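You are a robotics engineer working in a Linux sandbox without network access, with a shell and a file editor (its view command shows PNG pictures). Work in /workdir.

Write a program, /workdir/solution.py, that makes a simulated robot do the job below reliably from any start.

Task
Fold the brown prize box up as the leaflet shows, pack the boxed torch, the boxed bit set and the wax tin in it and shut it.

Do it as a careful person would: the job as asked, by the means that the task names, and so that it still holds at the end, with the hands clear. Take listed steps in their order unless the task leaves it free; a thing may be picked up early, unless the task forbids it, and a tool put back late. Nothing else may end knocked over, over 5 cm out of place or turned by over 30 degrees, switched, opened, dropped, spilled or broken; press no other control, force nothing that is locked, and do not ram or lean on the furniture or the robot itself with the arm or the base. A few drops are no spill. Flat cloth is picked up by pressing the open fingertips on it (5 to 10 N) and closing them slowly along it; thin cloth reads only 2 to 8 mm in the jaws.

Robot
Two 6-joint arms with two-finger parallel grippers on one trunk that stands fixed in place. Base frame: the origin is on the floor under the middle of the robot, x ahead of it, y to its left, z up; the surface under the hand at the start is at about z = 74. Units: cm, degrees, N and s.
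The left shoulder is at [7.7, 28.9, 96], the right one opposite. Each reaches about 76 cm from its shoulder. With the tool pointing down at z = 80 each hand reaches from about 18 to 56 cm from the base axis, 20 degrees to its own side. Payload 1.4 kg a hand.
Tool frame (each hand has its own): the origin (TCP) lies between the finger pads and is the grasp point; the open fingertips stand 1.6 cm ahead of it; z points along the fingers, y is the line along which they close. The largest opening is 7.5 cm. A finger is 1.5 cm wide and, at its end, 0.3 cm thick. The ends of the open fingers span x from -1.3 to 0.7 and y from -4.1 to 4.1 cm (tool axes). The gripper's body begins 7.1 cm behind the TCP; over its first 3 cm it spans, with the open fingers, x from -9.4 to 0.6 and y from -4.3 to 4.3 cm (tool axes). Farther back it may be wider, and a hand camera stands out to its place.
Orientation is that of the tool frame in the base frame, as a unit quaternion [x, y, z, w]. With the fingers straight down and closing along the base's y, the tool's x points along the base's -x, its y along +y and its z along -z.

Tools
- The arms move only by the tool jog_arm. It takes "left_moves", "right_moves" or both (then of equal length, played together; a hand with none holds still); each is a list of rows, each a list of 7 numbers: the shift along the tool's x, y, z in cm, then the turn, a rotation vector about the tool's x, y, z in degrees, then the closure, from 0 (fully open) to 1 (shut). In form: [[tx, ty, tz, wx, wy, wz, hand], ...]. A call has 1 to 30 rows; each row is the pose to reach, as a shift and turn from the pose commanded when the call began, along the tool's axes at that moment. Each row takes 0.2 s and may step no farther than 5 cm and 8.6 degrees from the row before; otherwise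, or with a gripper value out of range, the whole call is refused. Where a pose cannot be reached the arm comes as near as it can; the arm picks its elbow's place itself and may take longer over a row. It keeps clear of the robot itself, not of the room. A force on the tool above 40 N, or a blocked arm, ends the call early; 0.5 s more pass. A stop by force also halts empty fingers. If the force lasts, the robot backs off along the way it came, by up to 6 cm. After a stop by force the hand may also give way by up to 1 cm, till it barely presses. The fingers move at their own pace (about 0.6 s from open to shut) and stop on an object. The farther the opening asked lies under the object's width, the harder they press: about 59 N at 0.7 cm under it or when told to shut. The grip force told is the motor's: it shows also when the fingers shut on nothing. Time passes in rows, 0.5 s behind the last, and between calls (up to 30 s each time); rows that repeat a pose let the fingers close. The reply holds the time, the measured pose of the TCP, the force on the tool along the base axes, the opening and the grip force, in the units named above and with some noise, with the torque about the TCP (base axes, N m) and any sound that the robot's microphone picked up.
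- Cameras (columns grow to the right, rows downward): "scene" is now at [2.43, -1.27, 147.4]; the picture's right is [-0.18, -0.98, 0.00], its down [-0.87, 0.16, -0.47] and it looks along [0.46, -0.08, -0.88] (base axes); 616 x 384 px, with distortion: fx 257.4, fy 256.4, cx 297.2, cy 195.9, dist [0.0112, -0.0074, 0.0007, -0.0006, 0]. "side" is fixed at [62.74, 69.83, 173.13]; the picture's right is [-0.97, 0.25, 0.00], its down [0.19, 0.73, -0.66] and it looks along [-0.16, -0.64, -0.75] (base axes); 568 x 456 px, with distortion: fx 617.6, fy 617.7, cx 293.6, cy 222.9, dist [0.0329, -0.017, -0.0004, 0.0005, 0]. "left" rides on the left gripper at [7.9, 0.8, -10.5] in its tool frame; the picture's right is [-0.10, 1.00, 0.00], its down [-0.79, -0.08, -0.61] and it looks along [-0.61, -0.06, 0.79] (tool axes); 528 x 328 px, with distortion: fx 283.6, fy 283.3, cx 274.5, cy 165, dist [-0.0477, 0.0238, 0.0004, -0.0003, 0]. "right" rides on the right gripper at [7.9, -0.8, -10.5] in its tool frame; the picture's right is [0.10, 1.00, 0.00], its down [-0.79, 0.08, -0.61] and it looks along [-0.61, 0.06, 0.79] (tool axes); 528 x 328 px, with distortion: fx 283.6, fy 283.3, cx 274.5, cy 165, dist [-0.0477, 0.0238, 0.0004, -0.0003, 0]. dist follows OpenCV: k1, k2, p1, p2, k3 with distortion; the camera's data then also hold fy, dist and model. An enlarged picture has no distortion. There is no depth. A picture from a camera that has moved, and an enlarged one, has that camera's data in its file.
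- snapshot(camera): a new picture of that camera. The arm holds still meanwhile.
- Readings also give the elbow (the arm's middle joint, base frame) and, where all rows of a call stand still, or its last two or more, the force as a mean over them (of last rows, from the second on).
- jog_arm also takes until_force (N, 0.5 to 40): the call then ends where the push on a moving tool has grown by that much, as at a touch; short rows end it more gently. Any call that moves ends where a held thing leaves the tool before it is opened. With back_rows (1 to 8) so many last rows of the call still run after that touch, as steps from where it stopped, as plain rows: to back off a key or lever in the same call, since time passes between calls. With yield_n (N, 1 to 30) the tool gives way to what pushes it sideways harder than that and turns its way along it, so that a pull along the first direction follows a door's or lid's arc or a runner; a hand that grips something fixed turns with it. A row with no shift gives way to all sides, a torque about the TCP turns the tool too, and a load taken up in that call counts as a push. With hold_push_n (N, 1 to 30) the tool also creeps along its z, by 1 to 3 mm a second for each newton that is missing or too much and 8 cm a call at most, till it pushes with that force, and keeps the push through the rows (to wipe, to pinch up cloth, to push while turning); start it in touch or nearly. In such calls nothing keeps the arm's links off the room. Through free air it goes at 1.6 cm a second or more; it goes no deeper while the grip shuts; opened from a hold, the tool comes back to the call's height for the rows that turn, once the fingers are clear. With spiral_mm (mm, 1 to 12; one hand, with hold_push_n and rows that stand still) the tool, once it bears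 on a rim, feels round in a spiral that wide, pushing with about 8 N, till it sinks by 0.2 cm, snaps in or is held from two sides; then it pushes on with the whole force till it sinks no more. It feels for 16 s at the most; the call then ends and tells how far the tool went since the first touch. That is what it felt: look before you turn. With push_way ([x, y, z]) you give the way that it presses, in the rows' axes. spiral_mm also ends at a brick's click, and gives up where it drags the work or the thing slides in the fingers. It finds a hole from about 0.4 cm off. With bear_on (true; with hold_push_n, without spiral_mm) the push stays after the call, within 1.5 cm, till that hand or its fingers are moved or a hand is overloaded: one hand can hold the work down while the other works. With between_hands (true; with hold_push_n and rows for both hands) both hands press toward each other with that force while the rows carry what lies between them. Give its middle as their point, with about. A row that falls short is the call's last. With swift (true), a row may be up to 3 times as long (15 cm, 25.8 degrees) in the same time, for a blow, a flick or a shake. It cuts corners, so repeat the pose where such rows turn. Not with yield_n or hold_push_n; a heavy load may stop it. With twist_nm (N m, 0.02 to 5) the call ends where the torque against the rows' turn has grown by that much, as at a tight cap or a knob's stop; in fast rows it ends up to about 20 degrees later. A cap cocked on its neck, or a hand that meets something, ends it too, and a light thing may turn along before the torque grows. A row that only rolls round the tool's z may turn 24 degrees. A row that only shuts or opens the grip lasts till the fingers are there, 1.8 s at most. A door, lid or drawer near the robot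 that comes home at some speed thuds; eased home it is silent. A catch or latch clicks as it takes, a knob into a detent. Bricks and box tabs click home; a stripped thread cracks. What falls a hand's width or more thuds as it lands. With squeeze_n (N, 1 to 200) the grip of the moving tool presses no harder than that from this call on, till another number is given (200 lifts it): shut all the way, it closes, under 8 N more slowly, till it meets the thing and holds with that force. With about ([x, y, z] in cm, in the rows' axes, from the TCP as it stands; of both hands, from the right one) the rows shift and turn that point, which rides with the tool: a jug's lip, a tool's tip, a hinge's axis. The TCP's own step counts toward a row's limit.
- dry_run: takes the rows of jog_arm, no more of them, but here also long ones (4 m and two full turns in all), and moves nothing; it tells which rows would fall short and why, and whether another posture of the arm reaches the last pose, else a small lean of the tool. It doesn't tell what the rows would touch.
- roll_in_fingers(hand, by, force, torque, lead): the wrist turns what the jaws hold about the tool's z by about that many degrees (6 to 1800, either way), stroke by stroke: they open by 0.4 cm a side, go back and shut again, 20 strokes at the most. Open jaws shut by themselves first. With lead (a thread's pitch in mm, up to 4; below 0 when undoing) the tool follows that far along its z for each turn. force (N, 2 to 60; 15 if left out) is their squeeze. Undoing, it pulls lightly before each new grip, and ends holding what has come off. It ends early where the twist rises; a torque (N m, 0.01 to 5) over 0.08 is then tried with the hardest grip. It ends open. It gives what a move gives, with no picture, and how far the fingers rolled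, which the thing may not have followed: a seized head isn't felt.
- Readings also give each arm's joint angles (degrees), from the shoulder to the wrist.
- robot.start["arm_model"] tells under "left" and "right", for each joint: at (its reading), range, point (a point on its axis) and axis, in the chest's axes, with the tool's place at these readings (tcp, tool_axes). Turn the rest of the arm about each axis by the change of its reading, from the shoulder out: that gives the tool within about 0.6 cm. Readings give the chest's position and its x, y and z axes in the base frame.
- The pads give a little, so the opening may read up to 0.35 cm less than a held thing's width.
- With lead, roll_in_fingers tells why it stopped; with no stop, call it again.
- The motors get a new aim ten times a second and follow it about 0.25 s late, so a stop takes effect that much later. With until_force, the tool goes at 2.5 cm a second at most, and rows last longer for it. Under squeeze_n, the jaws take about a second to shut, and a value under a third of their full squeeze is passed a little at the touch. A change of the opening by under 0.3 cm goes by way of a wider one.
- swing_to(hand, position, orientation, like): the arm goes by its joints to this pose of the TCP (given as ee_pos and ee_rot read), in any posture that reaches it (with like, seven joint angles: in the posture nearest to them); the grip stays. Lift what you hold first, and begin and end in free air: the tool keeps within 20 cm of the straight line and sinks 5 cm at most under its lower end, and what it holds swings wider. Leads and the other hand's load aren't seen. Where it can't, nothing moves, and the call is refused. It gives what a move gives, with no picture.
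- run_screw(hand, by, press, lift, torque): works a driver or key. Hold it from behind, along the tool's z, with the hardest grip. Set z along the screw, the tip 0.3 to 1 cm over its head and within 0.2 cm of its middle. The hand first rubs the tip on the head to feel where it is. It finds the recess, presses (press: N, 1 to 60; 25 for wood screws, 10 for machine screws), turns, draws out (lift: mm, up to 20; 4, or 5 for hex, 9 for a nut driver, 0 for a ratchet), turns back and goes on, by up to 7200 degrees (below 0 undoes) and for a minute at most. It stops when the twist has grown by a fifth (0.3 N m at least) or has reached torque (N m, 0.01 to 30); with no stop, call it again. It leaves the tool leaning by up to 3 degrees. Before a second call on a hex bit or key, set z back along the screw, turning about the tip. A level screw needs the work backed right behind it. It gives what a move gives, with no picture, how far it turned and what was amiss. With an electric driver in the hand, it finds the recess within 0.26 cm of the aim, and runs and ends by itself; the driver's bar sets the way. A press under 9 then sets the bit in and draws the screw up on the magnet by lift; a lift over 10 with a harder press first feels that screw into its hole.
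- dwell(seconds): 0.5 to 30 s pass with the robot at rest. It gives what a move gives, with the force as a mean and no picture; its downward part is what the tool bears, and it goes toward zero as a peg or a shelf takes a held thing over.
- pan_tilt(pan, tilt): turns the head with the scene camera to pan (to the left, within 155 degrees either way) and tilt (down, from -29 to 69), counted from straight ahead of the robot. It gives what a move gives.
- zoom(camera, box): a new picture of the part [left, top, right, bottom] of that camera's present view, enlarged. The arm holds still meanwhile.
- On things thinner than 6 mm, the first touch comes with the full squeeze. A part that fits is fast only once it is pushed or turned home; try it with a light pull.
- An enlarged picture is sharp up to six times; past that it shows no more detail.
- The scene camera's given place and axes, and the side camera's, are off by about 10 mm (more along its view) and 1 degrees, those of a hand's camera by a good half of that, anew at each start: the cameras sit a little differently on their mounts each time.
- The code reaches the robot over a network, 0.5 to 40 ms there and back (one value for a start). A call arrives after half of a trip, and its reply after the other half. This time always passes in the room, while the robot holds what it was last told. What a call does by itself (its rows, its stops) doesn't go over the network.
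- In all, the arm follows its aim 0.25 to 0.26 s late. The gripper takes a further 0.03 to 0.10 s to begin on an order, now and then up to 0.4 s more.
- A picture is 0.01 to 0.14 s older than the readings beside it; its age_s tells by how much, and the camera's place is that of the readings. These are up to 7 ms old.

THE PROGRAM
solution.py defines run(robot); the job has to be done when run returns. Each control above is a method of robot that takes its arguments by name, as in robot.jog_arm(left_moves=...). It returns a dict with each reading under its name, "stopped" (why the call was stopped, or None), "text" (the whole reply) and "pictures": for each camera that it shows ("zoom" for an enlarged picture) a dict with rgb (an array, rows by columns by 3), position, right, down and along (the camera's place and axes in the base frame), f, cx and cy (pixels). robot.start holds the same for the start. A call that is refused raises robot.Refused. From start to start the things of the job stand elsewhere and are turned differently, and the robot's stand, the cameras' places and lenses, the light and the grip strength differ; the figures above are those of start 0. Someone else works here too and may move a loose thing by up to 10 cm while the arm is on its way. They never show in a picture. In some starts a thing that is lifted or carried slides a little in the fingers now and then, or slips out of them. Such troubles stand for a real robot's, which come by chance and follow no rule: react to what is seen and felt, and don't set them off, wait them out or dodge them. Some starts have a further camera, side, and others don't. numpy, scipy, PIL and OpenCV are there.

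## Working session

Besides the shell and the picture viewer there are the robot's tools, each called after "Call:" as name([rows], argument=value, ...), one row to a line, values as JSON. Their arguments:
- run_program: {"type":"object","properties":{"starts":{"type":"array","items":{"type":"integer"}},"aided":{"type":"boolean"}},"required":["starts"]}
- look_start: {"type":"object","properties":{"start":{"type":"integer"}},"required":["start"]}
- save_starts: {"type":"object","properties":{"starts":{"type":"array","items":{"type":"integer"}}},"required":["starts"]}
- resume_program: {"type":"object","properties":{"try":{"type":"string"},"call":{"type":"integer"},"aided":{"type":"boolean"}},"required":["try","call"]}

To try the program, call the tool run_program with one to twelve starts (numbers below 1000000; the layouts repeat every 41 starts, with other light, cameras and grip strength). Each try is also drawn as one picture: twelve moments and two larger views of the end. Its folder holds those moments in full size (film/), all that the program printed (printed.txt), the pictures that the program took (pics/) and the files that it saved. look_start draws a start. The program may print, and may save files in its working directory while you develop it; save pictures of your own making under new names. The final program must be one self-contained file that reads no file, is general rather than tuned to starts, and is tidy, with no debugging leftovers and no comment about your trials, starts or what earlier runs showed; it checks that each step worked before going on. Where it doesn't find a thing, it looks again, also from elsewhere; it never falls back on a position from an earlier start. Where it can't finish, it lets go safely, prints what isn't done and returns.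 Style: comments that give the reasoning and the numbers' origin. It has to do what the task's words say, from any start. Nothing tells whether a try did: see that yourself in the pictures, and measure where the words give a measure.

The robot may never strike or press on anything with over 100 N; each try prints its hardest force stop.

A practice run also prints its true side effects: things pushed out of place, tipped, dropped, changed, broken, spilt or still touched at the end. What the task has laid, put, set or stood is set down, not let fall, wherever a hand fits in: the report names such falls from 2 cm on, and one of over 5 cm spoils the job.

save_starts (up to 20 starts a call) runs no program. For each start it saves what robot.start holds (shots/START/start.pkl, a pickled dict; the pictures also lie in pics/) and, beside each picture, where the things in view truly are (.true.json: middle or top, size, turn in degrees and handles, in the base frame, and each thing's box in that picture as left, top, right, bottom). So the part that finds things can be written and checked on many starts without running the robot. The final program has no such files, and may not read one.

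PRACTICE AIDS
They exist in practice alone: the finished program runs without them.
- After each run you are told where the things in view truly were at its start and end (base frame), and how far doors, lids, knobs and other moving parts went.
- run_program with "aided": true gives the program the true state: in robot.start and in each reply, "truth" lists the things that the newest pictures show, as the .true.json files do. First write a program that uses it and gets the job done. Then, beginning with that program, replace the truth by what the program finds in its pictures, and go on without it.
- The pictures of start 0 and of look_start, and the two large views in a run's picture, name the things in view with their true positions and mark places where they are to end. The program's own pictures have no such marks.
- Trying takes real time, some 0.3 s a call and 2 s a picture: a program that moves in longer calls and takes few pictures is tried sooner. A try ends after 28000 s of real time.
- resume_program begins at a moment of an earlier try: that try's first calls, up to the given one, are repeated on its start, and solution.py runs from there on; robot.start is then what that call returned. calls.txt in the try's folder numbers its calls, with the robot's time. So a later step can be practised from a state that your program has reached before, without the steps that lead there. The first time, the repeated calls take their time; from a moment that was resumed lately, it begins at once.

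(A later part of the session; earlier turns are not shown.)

```bash
cd /workdir; ls; wc -l src/* dev/*; ls runs | tail -5; nproc; free -g
```

```text
build.sh
dev
last.sh
mont.py
pics
pk.sh
runs
shots
solution.py
src
start0
tmp
   132 src/10_geom.py
   159 src/20_arm.py
   104 src/25_card.py
   160 src/30_vision.py
   161 src/40_rig.py
    87 src/50_survey.py
   191 src/60_plan.py
   333 src/70_fold.py
    83 src/80_pack.py
    54 src/90_job.py
    47 dev/e1.py
    27 dev/e2.py
    48 dev/e3.py
    35 dev/feas.py
   141 dev/harness.py
    42 dev/kin.py
    29 dev/mock0.py
    59 dev/mot0.py
    24 dev/off.py
    73 dev/vis.py
     5 dev/x.py
  1994 total
030_start16
031_start16
032_start16
033_start16
034_start16
2
               total        used        free      shared  buff/cache   available
Mem:               3           0           3           0           0           3
Swap:              0           0           0
```

```bash
cd /workdir; cat src/10_geom.py src/20_arm.py src/25_card.py
```

```text
from collections import Counter
from contextlib import suppress
from itertools import product

import cv2
import numpy as np
from scipy.optimize import least_squares
from scipy.spatial.distance import cdist
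from scipy.spatial.transform import Rotation

TABLE = 74.0                    # height of the table top, from the robot's description
HANDS = ("left", "right")


def other(hand):
    return HANDS[hand == "left"]


class Trouble(Exception):
    """A step did not work; the text says which."""


# ------------------------------------------------------------------ geometry

def V(*numbers):
    return np.array(numbers, float)


def unit(v):
    return v / (np.linalg.norm(v, axis=-1, keepdims=True) + 1e-12)


def sin(degrees):
    return np.sin(np.radians(degrees))


def cos(degrees):
    return np.cos(np.radians(degrees))


def atan2(y, x):
    return np.degrees(np.arctan2(y, x))


def wrap(degrees, period=360):
    return (degrees + period / 2) % period - period / 2


def RX(a):
    c, s = cos(a), sin(a)
    return np.array([[1, 0, 0], [0, c, -s], [0, s, c]])


def RY(a):
    c, s = cos(a), sin(a)
    return np.array([[c, 0, s], [0, 1, 0], [-s, 0, c]])


def RZ(a):
    c, s = cos(a), sin(a)
    return np.array([[c, -s, 0], [s, c, 0], [0, 0, 1]])


def to_rotvec(R):
    return np.degrees(Rotation.from_matrix(R).as_rotvec())


def from_rotvec(w):
    return cv2.Rodrigues(np.radians(w))[0]


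class Pose:
    """A rigid placement; `a @ b` chains poses and `a @ points` carries points over."""

    def __init__(self, p=(0, 0, 0), R=np.eye(3)):
        self.p, self.R = np.array(p, float), R

    def __matmul__(self, other):
        if isinstance(other, Pose):
            return Pose(self.p + self.R @ other.p, self.R @ other.R)
        return self.p + np.asarray(other, float) @ self.R.T

    def inv(self):
        return Pose(-self.R.T @ self.p, self.R.T)

    def shifted(self, by):
        return Pose(self.p + by, self.R)

    def nudged(self, x):
        """Shifted by x[:3] and turned about its own origin by the rotation vector x[3:]."""
        return Pose(self.p + x[:3], from_rotvec(x[3:6]) @ self.R)

    def toward(self, other, share):
        return self.nudged(share * np.r_[other.p - self.p, to_rotvec(other.R @ self.R.T)])

    def gap(self, other):
        """Distance and angle to another pose."""
        return np.linalg.norm(other.p - self.p), np.linalg.norm(to_rotvec(other.R @ self.R.T))

    @property
    def yaw(self):
        return atan2(self.R[1, 0], self.R[0, 0])


def on_table(x, y, yaw):
    return Pose((x, y, TABLE), RZ(yaw))


def tool(facing, lean=0, toward=0):
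    """Axes of a hand that points down, with its camera side facing the bearing `facing`
    and its body leant over by `lean` toward the bearing `toward`."""
    return RZ(toward) @ RY(lean) @ RZ(facing - toward) @ np.diag([1.0, -1, -1])


def jacobian(function, x, step=1e-3):
    value = function(x)
    return value, np.array([(function(x + step * e) - value) / step for e in np.eye(len(x))]).T


def robust_fit(residuals, x, rounds=2):
    """Minimise Cauchy-weighted residuals plus |x|^2. Both are counted in standard
    deviations, so x = 0 is the prior guess. Returns x and its covariance."""
    for _ in range(rounds):
        r, J = jacobian(residuals, x)
        step = np.zeros(len(x))
        for _ in range(6):
            weighted = J.T / (1 + (r + J @ step) ** 2)
            information = weighted @ J + np.eye(len(x))
            step = -np.linalg.solve(information, weighted @ r + x)
        x = x + step
    return x, np.linalg.inv(information)


# ------------------------------------------------------------------ the arms
# Link lengths and joint ranges are those of robot.start["arm_model"]. Joints are counted
# here as: base turn, shoulder, elbow, wrist pitch, wrist yaw, roll.

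UPPER_ARM, FOREARM, WRIST_LINK = 26.4, V(24.5, 0, 6.0), 7.4
WRIST_TO_TCP = V(4.4, 0, 16.63)
FOREARM_BEND = atan2(FOREARM[2], FOREARM[0])
TOOL_AXES = np.array([[0, 0, 1.0], [0, 1, 0], [-1, 0, 0]])
# The elbow is kept 8 degrees short of straight, where the arm has no defined posture.
JOINT_RANGE = np.array([[-140, 140], [-88, 118], [FOREARM_BEND + 8, 175], [-88, 88], [-88, 88], [-118, 118]])
# All planning is for the point between the fingertips: 1.6 cm ahead, less what they give.
TIP = Pose((0, 0, 1.45))
FULL_OPENING = 7.5
# Friction leaves each joint this far behind its command, and gear play leaves each link
# this far behind its reading (degrees, measured in free air).
LAG = V(0.2, 0.8, 0.5, 0.5, 0.55, 0.45)
PLAY = V(0.16, 0.05, 0.02, 0.03, 0.05, 0.04)
# Torque per degree that a joint is held off its command (N m, from pressing on the table).
STIFFNESS = np.radians([80, 80, 80, 10, 10, 10])
# Spread of what the calibration finds: joint zeros, shift and tilt of the arm's foot,
# shift and turn of the camera on the hand, and errors of the two long links.
ARM_SPREAD = np.r_[1, 1, 1, 4, 3, 3, 2, 1, 0.5, 0.5, 1.5, [0.5] * 3, [0.4] * 3, 0.15, 0.15]


def joint_margin(q):
    return min((q - JOINT_RANGE[:, 0]).min(), (JOINT_RANGE[:, 1] - q).min())


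class Arm:
    """One arm's kinematics, both as the robot reckons them and as they truly are."""

    def __init__(self, name, reply):
        self.name = name
        self.side = 1 if name == "left" else -1
        self.foot = V(6, 30 * self.side, 96)
        self.parked = V(self.side * 25, -20, 112, 70, 0, 0)       # out of the head camera's way
        self.errors = np.zeros(len(ARM_SPREAD))
        self.heading = np.zeros(6)          # the way each joint last moved, -1 to 1
        self.read(reply)
        self.resync()
        self.asked_opening = self.opening
        self.mount = self.read_pose.inv() @ camera_pose(reply["pictures"][name])

    def read(self, reply):
        turn = Rotation.from_quat(reply[self.name + "_ee_rot"]).as_matrix()
        self.read_pose = Pose(reply[self.name + "_ee_pos"], turn)
        self.q = self.nominal_joints(self.read_pose)
        self.opening = reply[self.name + "_opening"]
        self.force = V(*reply[self.name + "_force"])

    def resync(self):
        """After a stop the robot takes the measured pose as the commanded one."""
        self.commanded, self.aim = self.read_pose, self.q.copy()
        self.trim, self.push = np.zeros(6), np.zeros(6)

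    def links(self, q, stretch=(0, 0)):
        """Shoulder, elbow, wrist joint and wrist centre, the wrist's yaw axis, and the TCP."""
        R = RZ(q[0])
        shoulder = self.foot + 2 * R[:, 0]
        R = R @ RY(q[1])
        elbow = shoulder + (UPPER_ARM + stretch[0]) * R[:, 2]
        R = R @ RY(q[2] - 90)
        wrist = elbow + R @ FOREARM + stretch[1] * R[:, 0]
        R = R @ RY(q[3])
        centre, axis = wrist + WRIST_LINK * R[:, 0], R[:, 2]
        R = R @ RZ(q[4]) @ RX(q[5]) @ TOOL_AXES
        return np.array([shoulder, elbow, wrist, centre]), axis, Pose(centre + R @ WRIST_TO_TCP, R)

    def nominal_pose(self, q):
        return self.links(q)[2]

    def nominal_joints(self, tcp):
        w = tcp @ -WRIST_TO_TCP - self.foot
        turn = atan2(w[1], w[0])
        M = RZ(-turn) @ tcp.R @ TOOL_AXES.T
        pitch = atan2(-M[2, 0], M[0, 0])
        out = np.hypot(w[0], w[1]) - 2 - WRIST_LINK * cos(pitch)
        up = w[2] + WRIST_LINK * sin(pitch)
        fore = np.linalg.norm(FOREARM)
        bend = np.degrees(np.arccos(np.clip(
            (out ** 2 + up ** 2 - UPPER_ARM ** 2 - fore ** 2) / (2 * UPPER_ARM * fore), -1, 1)))
        shoulder = atan2(out, up) - atan2(fore * sin(bend), UPPER_ARM + fore * cos(bend))
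        elbow = bend + FOREARM_BEND
        return V(turn, shoulder, elbow, pitch - shoulder - elbow + 90,
                 atan2(M[1, 0], np.hypot(M[1, 1], M[1, 2])), atan2(-M[1, 2], M[1, 1]))

    def stand(self, errors):
        """From the frame in which the robot reckons this arm to the true one."""
        tilt = from_rotvec(V(errors[9], errors[10], 0))
        return Pose(self.foot + errors[6:9] - tilt @ self.foot, tilt)

    @staticmethod
    def sag(q):
        """How far the hand's weight bends the joints beyond their readings (fitted to pictures)."""
        pitch = q[1] + q[2] + q[3] - 90
        on_pitch = cos(pitch) * (0.95 + 0.53 * cos(q[4])) + 0.08 * sin(pitch)      # N m
        on_yaw = -0.53 * sin(pitch) * sin(q[4])
        return V(0, 0, -0.008 * (q[2] - 85), 0.28 * on_pitch + 0.17 * np.tanh(10 * on_pitch),
                 0.12 * np.tanh(10 * on_yaw), 0)

    def true_tcp(self, q, errors):
        return self.stand(errors) @ self.links(q + errors[:6] + self.sag(q), errors[17:])[2]

    def true_camera(self, q, errors):
        return self.true_tcp(q, errors) @ self.mount.nudged(errors[11:17])

    def tip_at(self, q):
        return self.true_tcp(q, self.errors) @ TIP

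    def joints_for(self, tip):
        """Joint angles that put the fingertips truly at this pose."""
        tcp = self.stand(self.errors).inv() @ tip @ TIP.inv()
        q = self.nominal_joints(tcp)
        q = self.nominal_joints(tcp.shifted(self.links(q)[2].p - self.links(q, self.errors[17:])[2].p))
        return q - self.errors[:6] - self.sag(q - self.errors[:6])

    @property
    def link_angles(self):
        return self.q - PLAY * self.heading

    @property
    def tip(self):
        return self.tip_at(self.link_angles)

    @property
    def target(self):
        return self.tip_at(self.aim)

    def levers(self, q):
        """Joint torques (N m) per unit of force (N) and of torque (N cm) at the fingertips."""
        joints, yaw_axis, tcp = self.links(q + self.errors[:6])
        across = RZ(q[0])[:, 1]
        axes = np.array([V(0, 0, 1), across, across, across, yaw_axis, tcp.R[:, 2]])
        origins = np.vstack([self.foot, joints, joints[3]])
        return np.c_[np.cross(axes, tcp @ TIP.p - origins), axes] / 100

    @property
    def felt(self):
        """The force that the fingertips exert, from how far the joints are held off their command.
        The soft wrist tells its sideways part to about half a newton."""
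        held_off = self.nominal_joints(self.commanded) - self.q
        return np.linalg.lstsq(self.levers(self.q)[:, :3] / (STIFFNESS * LAG)[:, None], held_off / LAG, rcond=None)[0]

    def strain(self, q, push):
        """How far the command must lie beyond q for this push. It is kept within 13 cm and
        21 degrees, since much more makes the robot take the arm for blocked."""
        if not push.any():
            return push
        strain = self.levers(q) @ push / STIFFNESS
        return strain / max(1, *(self.nominal_pose(q).gap(self.nominal_pose(q + strain)) / V(13, 21)))

    def lead(self, q, push):
        """Take q as the next aim and return the pose to command for it, with friction allowed
        for and so that the fingertips exert `push` (force and torque) there."""
        self.heading = np.clip(self.heading + (q - self.aim) / 0.1, -1, 1)
        self.aim, self.push = q, push
        return self.nominal_pose(q + (LAG + PLAY) * self.heading + self.trim + self.strain(q, push))



# ------------------------------------------------------------------ the box
# Box frame: origin on the table under the middle of the box's floor, y toward the front
# wall, x toward the side that lies farther from the robot. Sizes were measured on
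# rectified pictures of the flat blank.

CARD = 0.3


class Panel:
    """A stiff piece of the blank. Its frame lies in the middle of its crease, with x toward
    the panel that it hangs on, y along the crease and z out of the box's inner face."""

    def __init__(self, parent, corners):
        """`corners` go round the flat panel, from one end of its crease to the other."""
        corners = np.c_[corners, np.full(len(corners), CARD / 2)]
        along = corners[-1] - corners[0]
        self.parent = parent
        self.flat = Pose(corners[0] + along / 2, RZ(atan2(along[1], along[0]) + 90))
        if (self.flat.inv() @ corners)[:, 0].mean() > 0:
            self.flat, corners = self.flat @ Pose(R=RZ(180)), corners[::-1]
        self.corners = self.flat.inv() @ corners
        self.low, self.high = self.corners.min(0), self.corners.max(0)
        self.length = -np.interp(0, -self.corners[:, 1].round(3), self.corners[:, 0])


def whole(*half):
    return list(half) + [(-x, y) for x, y in half[::-1]]


PANELS = {
    "floor": Panel(None, whole((8.66, -7.66), (8.66, 7.67))),
    "front wall": Panel("floor", whole((8.8, 7.67), (8.8, 11.76))),
    "wall top": Panel("front wall", whole((8.46, 11.76), (8.4, 12.45))),
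    "inner wall": Panel("wall top", whole((8.4, 12.45), (8.06, 16.21), (6.62, 16.21), (6.3, 16.51),
                                          (3.3, 16.51), (3.0, 16.21))),
    "back wall": Panel("floor", whole((8.66, -7.66), (8.66, -11.76))),
    "lid": Panel("back wall", whole((8.26, -11.76), (8.26, -26.12))),
    "lid flap": Panel("lid", whole((7.68, -26.12), (6.5, -29.28)))}
SIDES = {"near": -1, "far": 1}
for _side, _sign in SIDES.items():
    for _name, _parent, _corners in [
            ("side", "floor", [(8.66, 7.33), (12.7, 7.33), (12.7, -7.33), (8.66, -7.33)]),
            ("front ear", _side + " side", [(9.02, 7.33), (9.02, 12.52), (11.52, 12.52), (12.51, 10.52), (12.51, 7.33)]),
            ("back ear", _side + " side", [(9.02, -7.33), (9.02, -12.18), (11.5, -12.18), (12.51, -10.22),
                                           (12.51, -7.33)]),
            ("wing", "lid", [(8.25, -12.38), (9.33, -12.82), (10.13, -13.62), (10.83, -14.73), (11.46, -16.05),
                             (11.46, -24.1), (8.25, -25.33)])]:
        PANELS[_side + " " + _name] = Panel(_parent, np.array(_corners) * (_sign, 1))


class Card:
    """Where the box lies and how far each crease is folded (0 is flat)."""

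    def __init__(self, pose, angles=None):
        self.pose, self.angles = pose, {**dict.fromkeys(PANELS, 0.0), **(angles or {})}
        self.crease, self.frame = {}, {}        # a panel's frame before and after its own fold
        carried = {None: pose}
        for name, panel in PANELS.items():
            self.crease[name] = carried[panel.parent] @ panel.flat
            self.frame[name] = self.crease[name] @ Pose(R=RY(self.angles[name]))
            carried[name] = self.frame[name] @ panel.flat.inv()

    def bent(self, angles):
        return Card(self.pose, {**self.angles, **angles})

    @property
    def corners(self):
        return np.vstack([self.frame[name] @ panel.corners for name, panel in PANELS.items()])

    def distance(self, points, names=PANELS):
        """From each point to the nearest of these panels."""
        nearest = np.full(len(points), 99.0)
        for name in names:
            local = (points - self.frame[name].p) @ self.frame[name].R
            outside = local - np.clip(local, PANELS[name].low, PANELS[name].high)
            nearest = np.minimum(nearest, np.sqrt((outside ** 2).sum(1)) - CARD / 2)
        return nearest



class Item:
    """A thing to pack: its length, width and height, its hue in degrees, and the pose of its middle."""

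    def __init__(self, name, size, hue, pose=None):
        self.name, self.size, self.hue, self.pose = name, V(*size), hue, pose
        self.round = size[0] == size[1]
        ring = np.arange(0, 360, 15) if self.round else V(45, 135, 225, 315)
        self.rim = np.c_[cos(ring), sin(ring), 0 * ring] * self.size / (2 if self.round else np.sqrt(2))
        self.radius = np.linalg.norm(self.rim[0])

    def at(self, pose):
        return Item(self.name, self.size, self.hue, pose)

    def distance(self, points):
        local = abs(self.pose.inv() @ points)
        if self.round:
            local = np.c_[np.hypot(local[:, 0], local[:, 1]), 0 * local[:, 1], local[:, 2]]
        return np.linalg.norm(np.maximum(local - self.size / 2, 0), axis=1)


ITEMS = [Item("boxed torch", (9.8, 3.2, 2.6), 220), Item("boxed bit set", (6.6, 4.2, 2.0), 0),
         Item("wax tin", (4.7, 4.7, 2.0), 130)]
```

```bash
cd /workdir; cat src/30_vision.py src/40_rig.py src/50_survey.py
```

```text
# ------------------------------------------------------------------ the blank
# Box frame: origin on the table under the middle of the box's floor, y toward the front
# wall, x toward the side that lies farther from the robot. Sizes were measured on
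# rectified pictures of the flat blank.

CARD = 0.3
HALF_OUTLINE = [
    (3.0, 16.21), (3.3, 16.51), (6.3, 16.51), (6.62, 16.21), (8.06, 16.21), (8.46, 11.76), (8.8, 11.76),
    (8.8, 7.67), (9.02, 7.33), (9.02, 12.52), (11.52, 12.52), (12.51, 10.52), (12.51, 7.33), (12.7, 7.33),
    (12.7, -7.33), (12.51, -7.33), (12.51, -10.22), (11.5, -12.18), (9.02, -12.18), (9.02, -7.33),
    (8.66, -7.66), (8.66, -11.76), (8.26, -11.76), (8.26, -12.38), (9.33, -12.82), (10.13, -13.62),
    (10.83, -14.73), (11.46, -16.05), (11.46, -24.1), (8.26, -25.33), (8.26, -26.12), (7.68, -26.12),
    (6.5, -29.28)]
OUTLINE = np.array(HALF_OUTLINE + [(-x, y) for x, y in HALF_OUTLINE[::-1]])
SLOTS = [np.array([(a, 6.68), (b, 6.68), (b, 7.13), (a, 7.13)]) for a, b in ((2.95, 6.68), (-6.68, -2.95))]


def edge_points(polygons, height):
    """Points every half centimetre along clockwise outlines, with their outward normals."""
    points, normals = [], []
    for polygon in polygons:
        for a, b in zip(polygon, np.roll(polygon, -1, 0)):
            length, along = np.linalg.norm(b - a), unit(b - a)
            if length > 1:
                for s in np.linspace(0.3, length - 0.3, max(2, int(2 * length))):
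                    points.append([*(a + s * along), height])
                    normals.append([-along[1], along[0], 0])
    return np.array(points), np.array(normals)


def blank_edges():
    """The flat blank's edges, less the slits beside the ears, which are too narrow to show."""
    points, normals = edge_points([OUTLINE] + SLOTS, CARD)
    slit = (abs(abs(points[:, 0]) - 8.85) < 0.25) & (abs(normals[:, 0]) > 0.99)
    return points[~slit], normals[~slit]


BLANK_POINTS, BLANK_NORMALS = blank_edges()


# ------------------------------------------------------------------ pictures

def camera_pose(picture):
    u, _, vt = np.linalg.svd(np.c_[picture["right"], picture["down"], picture["along"]])
    return Pose(picture["position"], u @ vt)


def sample(image, uv):
    uv = np.clip(uv, -5000, 5000).astype(np.float32)
    flat = uv.reshape(len(uv), -1, 2)
    values = cv2.remap(image, flat[..., 0], flat[..., 1], cv2.INTER_LINEAR, borderMode=cv2.BORDER_REPLICATE)
    return values.reshape(uv.shape[:-1] + image.shape[2:])


class View:
    """A picture with its lens and the best known pose of its camera."""

    def __init__(self, picture, pose):
        self.rgb, self.pose = picture["rgb"], pose
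        self.focal = V(picture["f"], picture.get("fy", picture["f"]))
        self.centre = V(picture["cx"], picture["cy"]) - 0.5      # given from the first pixel's corner
        self.dist = V(*picture.get("dist", [0] * 5))
        self.smooth = cv2.GaussianBlur(self.rgb.astype(np.float32), (0, 0), 0.7)
        # The table and walls are grey, which tells the camera's colour cast. Red less blue
        # is then near zero on table, shadows and the black hands alike, and high on card.
        pixels = cv2.blur(self.smooth, (5, 5))[::3, ::3].reshape(-1, 3)
        pixels = pixels[(pixels.min(1) > 45) & (pixels.max(1) < 250)]
        ratio = pixels[:, 0] / pixels[:, 2]
        ratio = ratio[(ratio > 0.55) & (ratio < 1.8)]
        self.cast = np.percentile(ratio, 25) if len(ratio) > 50 else 1.2
        self.brown = self.smooth[..., 0] - np.float32(self.cast) * self.smooth[..., 2]
        dark = (cv2.blur(self.rgb, (5, 5)).max(2) < 32).astype(np.uint8)
        self.hidden = cv2.dilate(cv2.morphologyEx(dark, cv2.MORPH_OPEN, np.ones((7, 7))), np.ones((11, 11)))

    def project(self, points, pose=None):
        d = (pose or self.pose).inv() @ points
        x, y = np.moveaxis(d[..., :2] / np.maximum(d[..., 2:], 1e-3), -1, 0)
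        k1, k2, p1, p2, k3 = self.dist
        r = np.minimum(x * x + y * y, 2.5)          # the lens formula folds back far outside the picture
        gain = 1 + r * (k1 + r * (k2 + r * k3))
        bent = np.stack([x * gain + 2 * p1 * x * y + p2 * (r + 2 * x * x),
                         y * gain + 2 * p2 * x * y + p1 * (r + 2 * y * y)], -1)
        return self.centre + self.focal * bent

    def ground(self, uv, height):
        """Where the rays through these pixels meet the level `height`."""
        flat = ((np.array(uv, float) - self.centre) / self.focal).reshape(-1, 1, 2)
        flat = cv2.undistortPoints(flat, np.eye(3), self.dist)[:, 0]
        rays = np.c_[flat, np.ones(len(flat))] @ self.pose.R.T
        return self.pose.p + rays * (height - self.pose.p[2]) / rays[:, 2:]

    def holds(self, uv, border=4):
        return ((uv > border) & (uv < V(*self.rgb.shape[1::-1]) - 1 - border)).all(-1)

    def card_edges(self, points, normals, reach, pose=None):
        """Search up to `reach` pixels across each expected edge for the place where card ends.
        Returns the pixels, the search directions and which of them were found."""
        uv = self.project(points, pose)
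        along = self.project(points + 0.05 * np.cross(normals, V(0, 0, 1)), pose) - uv
        across = unit(np.c_[along[:, 1], -along[:, 0]])
        across *= np.sign(((self.project(points + 0.05 * normals, pose) - uv) * across).sum(1))[:, None]
        steps = np.arange(-reach - 3, reach + 3.01, 0.5)
        profile = sample(self.brown, uv[:, None] + steps[:, None] * across[:, None])
        drop = profile[:, 4:-8] - profile[:, 8:-4]
        inside, outside = profile[:, 1:-11], profile[:, 11:-1]
        score = np.where((inside > 10) & (outside < 0.45 * inside), drop / (np.abs(inside) + 10), 0)
        i, last = np.arange(len(uv)), score.shape[1] - 2
        j = np.clip(score.argmax(1), 1, last)
        found = score[i, j] > 0.15
        for _ in range(3):          # climb to the steepest point of the edge
            j = np.clip(j - 1 + np.argmax([drop[i, j - 1], drop[i, j], drop[i, j + 1]], 0), 1, last)
        a, b, c = drop[i, j - 1], drop[i, j], drop[i, j + 1]
        offset = steps[6 + j] + 0.5 * np.clip(0.5 * (a - c) / np.minimum(a - 2 * b + c, -1e-6), -1, 1)
        uv = uv + (offset[:, None] - 0.1) * across          # blur widens bright things by 0.1 pixel
        return uv, across, found & self.holds(uv) & (sample(self.hidden, uv) == 0)

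    def locate(self, blank, spread, reaches):
        """Find the camera's pose from the flat blank. Returns the pose and the matched edges
        as (points, pixels, directions)."""
        points, normals = blank @ BLANK_POINTS, BLANK_NORMALS @ blank.R.T
        scale, x = np.repeat(spread, 3), np.zeros(6)
        for reach in reaches:
            uv, across, ok = self.card_edges(points, normals, reach, self.pose.nudged(x * scale))
            edges = points[ok], uv[ok], across[ok]
            noise = max(0.5, reach / 6)
            x, _ = robust_fit(lambda y: self.misfit(edges, self.pose.nudged(y * scale)) / noise, x)
        pose = self.pose.nudged(x * scale)
        close = abs(self.misfit(edges, pose)) < 1.0
        return pose, tuple(part[close] for part in edges)

    def misfit(self, edges, pose):
        points, uv, across = edges
        return ((self.project(points, pose) - uv) * across).sum(1)


MAP_CELL = 0.5
MAP_X, MAP_Y = np.arange(-5, 95, MAP_CELL), np.arange(-90, 70, MAP_CELL)


def search_blank(view):
    """The flat blank's rough pose and how well it matches (1 at best): its outline, with a
    margin of bare table, is slid and turned over a map of the table's brown places."""
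    grid = np.stack([*np.meshgrid(MAP_X, MAP_Y), np.full((len(MAP_Y), len(MAP_X)), TABLE + CARD)], -1)
    uv = view.project(grid)
    red, brown = sample(view.smooth[..., 0], uv), sample(view.brown, uv)
    evidence = (np.where((brown > 0.25 * red) & (red > 30), 1, -1) * view.holds(uv, 0)).astype(np.float32)
    middle, half = V(0, -6.4, 0), 58
    best = -1, None
    for yaw in range(-180, 180, 4):
        shape = np.zeros((2 * half + 1, 2 * half + 1), np.float32)
        corners = (OUTLINE - middle[:2]) @ RZ(yaw)[:2, :2].T / MAP_CELL + half
        cv2.fillPoly(shape, [np.round(corners * 8).astype(np.int32)], 1, shift=3)
        margin = cv2.dilate(shape, cv2.getStructuringElement(cv2.MORPH_ELLIPSE, (9, 9))) - shape
        match = cv2.filter2D(evidence, -1, 0.6 * shape / shape.sum() - 0.4 * margin / margin.sum())
        _, score, _, (column, row) = cv2.minMaxLoc(match)
        if score > best[0]:
            best = score, on_table(MAP_X[column], MAP_Y[row], yaw) @ Pose(-middle)
    return best


# ------------------------------------------------------------------ moving

# Balls (x, y, z, radius) about the fingertips that cover a hand, measured on pictures:
# first both fingers, then camera, stalk, motor, plug and the plate that carries the fingers.
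FINGER = [(0, -0.4, 0.4), (0, -1.5, 0.55), (-1.3, -1.5, 0.55), (0, -3, 0.6), (-1.4, -3, 0.6), (-2.8, -3, 0.6),
          (-0.3, -5, 0.9), (-2.5, -5, 0.8), (-4.8, -5, 0.7), (-0.6, -7.3, 1.3), (-4, -7.3, 1.2), (-8.3, -7.4, 1.2)]
FINGER_BALLS = 2 * len(FINGER)
HAND_BALLS = np.array(
    [(x, side * (radius - 0.25), z, radius) for side in (-1, 1) for x, z, radius in FINGER]
    + [(7.9, 0, -12.4, 2.1), (4.5, 0, -13, 1.0), (1.5, 0, -13.5, 1.0), (-4.4, 0, -12.5, 3.2), (-4.4, 0, -16, 3.2),
       (-8.3, 0, -12.3, 2.2)] + [(x, y, -9.5, 1.7) for x in (-0.6, -4.4, -8.2) for y in (-3.1, 0, 3.1)])
ARM_GAP = 3.0       # the robot, reckoning without the calibration, refuses to bring its arms nearer
ROW_LIMIT = V(4.9, 8.5)


def arm_balls(arm, q, opening):
    """Balls that cover hand, wrist and forearm."""
    joints, axis, tcp = arm.links(q + arm.errors[:6])
    hand = HAND_BALLS[:, :3].copy()
    hand[:FINGER_BALLS, 1] += np.sign(hand[:FINGER_BALLS, 1]) * opening / 2
    centres = [(tcp @ TIP) @ hand, [joints[3], joints[3] + 4.5 * axis, joints[3] + 7 * axis],
               np.linspace(joints[2], joints[1], 7)]
    return np.c_[arm.stand(arm.errors) @ np.vstack(centres), np.r_[HAND_BALLS[:, 3], [3.4] * 3, [3.8] * 7]]


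def stop(pose, opening=None, force=(0, 0, 0), at=None):
    """A place on a path: fingertip pose, opening, and the force to exert at the point `at`."""
    arm = np.zeros(3) if at is None else at - pose.p
    return pose, opening, np.r_[force, np.cross(arm, force)]


def in_step(paths):
    """The hands' paths row by row, the shorter one drawn out so that they end together."""
    count = max(len(path) for path in paths.values())
    return [{hand: path[k * len(path) // count] for hand, path in paths.items()} for k in range(count)]


class Rig:
    """The robot, moved and seen in true coordinates."""

    def __init__(self, robot):
        self.robot = robot
        self.arms = {hand: Arm(hand, robot.start) for hand in HANDS}
        self.lenses = {name: View(picture, camera_pose(picture)) for name, picture in robot.start["pictures"].items()}
        self.head_fix = Pose()          # from the head camera's given pose to its true one
        self.heard = []

    def take(self, reply):
        for arm in self.arms.values():
            arm.read(reply)
        self.heard += [line for line in reply["text"].split("\n") if "sound" in line or "heard" in line]

    def play(self, paths, **options):
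        """Run joint paths {hand: [(joints, opening, push), ...]} together, a row each. Returns why
        the robot stopped or fell short, or None."""
        if min(joint_margin(q) for path in paths.values() for q, *_ in path) < 1.0:
            raise Trouble("a pose is out of reach")
        rows = [{hand: (self.arms[hand].commanded, None) for hand in paths}]
        for aims in in_step(paths):
            last = rows[-1]
            row = {hand: (self.arms[hand].lead(q, push), opening) for hand, (q, opening, push) in aims.items()}
            parts = int(np.max([last[hand][0].gap(row[hand][0]) / ROW_LIMIT for hand in paths])) + 1
            rows += [{hand: (last[hand][0].toward(pose, share), opening) for hand, (pose, opening) in row.items()}
                     for share in np.arange(1, parts + 1) / parts]
        for first in range(1, len(rows), 30):
            moves = {}
            for hand in paths:
                arm = self.arms[hand]
                start, steps = arm.commanded.inv(), []
                for row in rows[first:first + 30]:
                    arm.commanded, arm.asked_opening = row[hand]
                    step = start @ arm.commanded
                    steps.append([*step.p, *to_rotvec(step.R), np.clip(1 - arm.asked_opening / FULL_OPENING, 0, 1)])
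                moves[hand + "_moves"] = np.array(steps).tolist()
            reply = self.robot.jog_arm(**moves, **options)
            self.take(reply)
            why = reply["stopped"] or ("out of reach" if "out of reach" in reply["text"] else None)
            if why:
                for hand in paths:
                    self.arms[hand].resync()
                return why
        return None

    def line(self, hand, stops, speed=10):
        """A joint path along straight lines through fingertip poses, at `speed` cm/s.
        Bare poses will do as stops."""
        arm = self.arms[hand]
        here, opening, push, path = arm.target, arm.asked_opening, arm.push, []
        for place in stops:
            there, wanted, load = stop(place) if isinstance(place, Pose) else place
            wanted = opening if wanted is None else wanted
            distance, angle = here.gap(there)
            distance = max(distance, abs(wanted - opening) / 2)
            rows = int(max(distance / min(0.2 * speed, 3), angle / min(6, 1.5 * speed),
                           abs(load - push)[:3].max() / 3.6)) + 1
            for share in np.arange(1, rows + 1) / rows:
                path.append((arm.joints_for(here.toward(there, share)), opening + share * (wanted - opening),
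                             push + share * (load - push)))
            here, opening, push = there, wanted, load
        return path

    def through(self, hand, postures, opening):
        """A path through these joint angles on which all joints turn evenly, easing in and out."""
        arm, path = self.arms[hand], []
        for start, end in zip([arm.aim] + postures, postures):
            poses = [arm.nominal_pose(q) for q in np.linspace(start, end, 5)]
            distance, angle = np.max([a.gap(b) for a, b in zip(poses, poses[1:])], 0) * 4
            rows = int(max(distance / 4.2, angle / 7.2)) + 1
            for share in np.minimum((np.arange(rows + 1) + 0.4) / rows, 1):
                path.append((start + share * (end - start), opening, np.zeros(6)))
        return path

    def arc(self, hand, there, opening=None):
        arm = self.arms[hand]
        return self.through(hand, [arm.joints_for(there)], arm.asked_opening if opening is None else opening)

    def run(self, paths, **options):
        why = self.play(paths, **options)
        if why:
            raise Trouble("a move was stopped (%s)" % why)

    def go(self, hand, *stops, speed=10, **options):
        self.run({hand: self.line(hand, stops, speed)}, **options)

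    def wait(self, seconds):
        self.take(self.robot.dwell(seconds=seconds))

    def settle(self, *hands, tolerance=0.1):
        """Trim the command until the hands, in free air, are where they should be."""
        for _ in range(3):
            off = [self.arms[hand] for hand in hands
                   if self.arms[hand].tip.gap(self.arms[hand].target)[0] > tolerance]
            if not off:
                return
            for arm in off:
                miss = arm.aim - arm.link_angles
                overshot = (miss * arm.heading < 0) & (abs(miss) > 0.12)
                arm.heading = np.where(overshot, np.sign(miss), arm.heading)
                arm.trim = np.clip(arm.trim + np.where(overshot, 0, miss), -1, 1)
            self.play({arm.name: [(arm.aim, arm.asked_opening, arm.push)] for arm in off})

    def hand_view(self, hand):
        arm = self.arms[hand]
        picture = self.robot.snapshot(camera=hand)["pictures"][hand]
        return View(picture, arm.true_camera(arm.link_angles, arm.errors))

    def head_view(self, points=None, margin=3):
        """The head camera's whole picture, or the part with these points and a margin, enlarged."""
        if points is None:
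            picture = self.robot.snapshot(camera="scene")["pictures"]["scene"]
            self.lenses["scene"] = View(picture, camera_pose(picture))
        else:
            lens = self.lenses["scene"]
            pose, size = self.head_fix @ lens.pose, V(*lens.rgb.shape[1::-1])
            uv = lens.project(points, pose)
            extent = np.ptp(uv, axis=0) + 2 * margin * lens.focal / (pose.inv() @ points)[:, 2].mean()
            half = size / 2 * np.clip((extent / size).max(), 1 / 6, 1)
            centre = np.clip((uv.min(0) + uv.max(0)) / 2, half, size - half)
            picture = self.robot.zoom(camera="scene", box=np.r_[centre - half, centre + half].tolist())["pictures"]["zoom"]
        return View(picture, self.head_fix @ camera_pose(picture))

# ------------------------------------------------------------------ survey and calibration

class Survey(Rig):
    """Finds the blank and uses it as a target to calibrate the head camera and both arms."""

    def park(self, *hands):
        """Lift the hands and swing them out of the head camera's view of the work."""
        for hand in hands:
            arm = self.arms[hand]
            self.play({hand: self.arc(hand, arm.tip_at(V(arm.side * 10, -5, 105, 70, 0, 0)))})

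    def find_blank(self):
        self.park(*HANDS)
        pan, _ = self.robot.start["head pan, tilt"]
        for turn in (0, -30, 30, -60, 60):
            self.robot.pan_tilt(pan=pan + turn, tilt=58)
            score, self.box = search_blank(self.head_view())
            if score > 0.6:
                break
        else:
            raise Trouble("the flat box was not found")
        view = self.head_view(Card(self.box).corners, 6)
        pose, _ = view.locate(self.box, (2, 2), (24, 12, 6, 3, 3))
        self.head_fix = pose @ view.pose.inv()

    def calibration_poses(self, arm, count):
        """Hand poses over the blank that show it well and differ as much as possible."""
        lens, chance, options = self.lenses[arm.name], np.random.default_rng(0), []
        points = self.box @ BLANK_POINTS
        for _ in range(4000):
            a = chance.uniform(-1, 1, 6)
            place = self.box @ (V(0, -3, 13) + a[:3] * V(12, 20, 5))
            bearing = atan2(*(arm.foot - place)[1::-1])
            pose = Pose(place, RZ(bearing) @ RX(40 * a[3]) @ tool(110 * a[4], 20 + 35 * a[5]))
            q = arm.joints_for(pose)
            if joint_margin(q) < 8:
                continue
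            uv = lens.project(points, arm.true_camera(q, arm.errors))
            seen = lens.holds(uv, 25) & (uv[:, 1] < 0.62 * lens.rgb.shape[0])        # the fingers fill the rest
            if min((abs(BLANK_NORMALS[seen, :2]) > 0.7).sum(0)) < 30:
                continue
            if self.clear_of_room(arm, q, 4):
                options.append(q)
        if len(options) < count:
            raise Trouble("the blank is out of the %s hand's reach" % arm.name)
        options = np.array(options)
        scaled = options / options.std(0)
        chosen = [np.linalg.norm(scaled - scaled.mean(0), axis=1).argmin()]
        while len(chosen) < count:
            chosen.append(np.linalg.norm(scaled[:, None] - scaled[chosen], axis=2).min(1).argmax())
        tour = [chosen.pop(0)]
        while chosen:
            tour.append(min(chosen, key=lambda k: abs(options[k] - options[tour[-1]]).max()))
            chosen.remove(tour[-1])
        return options[tour]

    def clear_of_room(self, arm, q, height):
        balls = arm_balls(arm, q, FULL_OPENING)
        centres, radii = balls[:, :3], balls[:, 3]
        local = self.box.inv() @ centres
        low = centres[:, 2] - radii < 93
        return ((local[:, 2] - radii).min() > height and (local[:, 0] + radii - 0.3 * local[:, 2]).max() < 12
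                and (centres[:, 0] - radii)[low].min(initial=99) > 18)

    def calibrate(self, hand):
        arm, shots = self.arms[hand], []
        for q in self.calibration_poses(arm, 12):
            path = self.arc(hand, arm.tip_at(q), FULL_OPENING)
            self.play({hand: path + path[-1:] * 2})
            view = self.hand_view(hand)
            _, edges = view.locate(self.box, (1.5, 4), (40, 30, 20, 12, 6, 3, 3))
            if len(edges[0]) > 50:
                shots.append((view, edges, arm.link_angles))
                self.fit_arm(arm, shots)
        self.park(hand)
        self.shots = shots

    @staticmethod
    def fit_arm(arm, shots):
        def residuals(x):
            return np.concatenate([view.misfit(edges, arm.true_camera(q, x * ARM_SPREAD))
                                   for view, edges, q in shots]) / 6
        x, _ = robust_fit(residuals, arm.errors / ARM_SPREAD, 3)
        arm.errors = x * ARM_SPREAD
        print(arm.name, len(shots[-1][1][0]), (6 * residuals(x)).std().round(2), end="; ")
```

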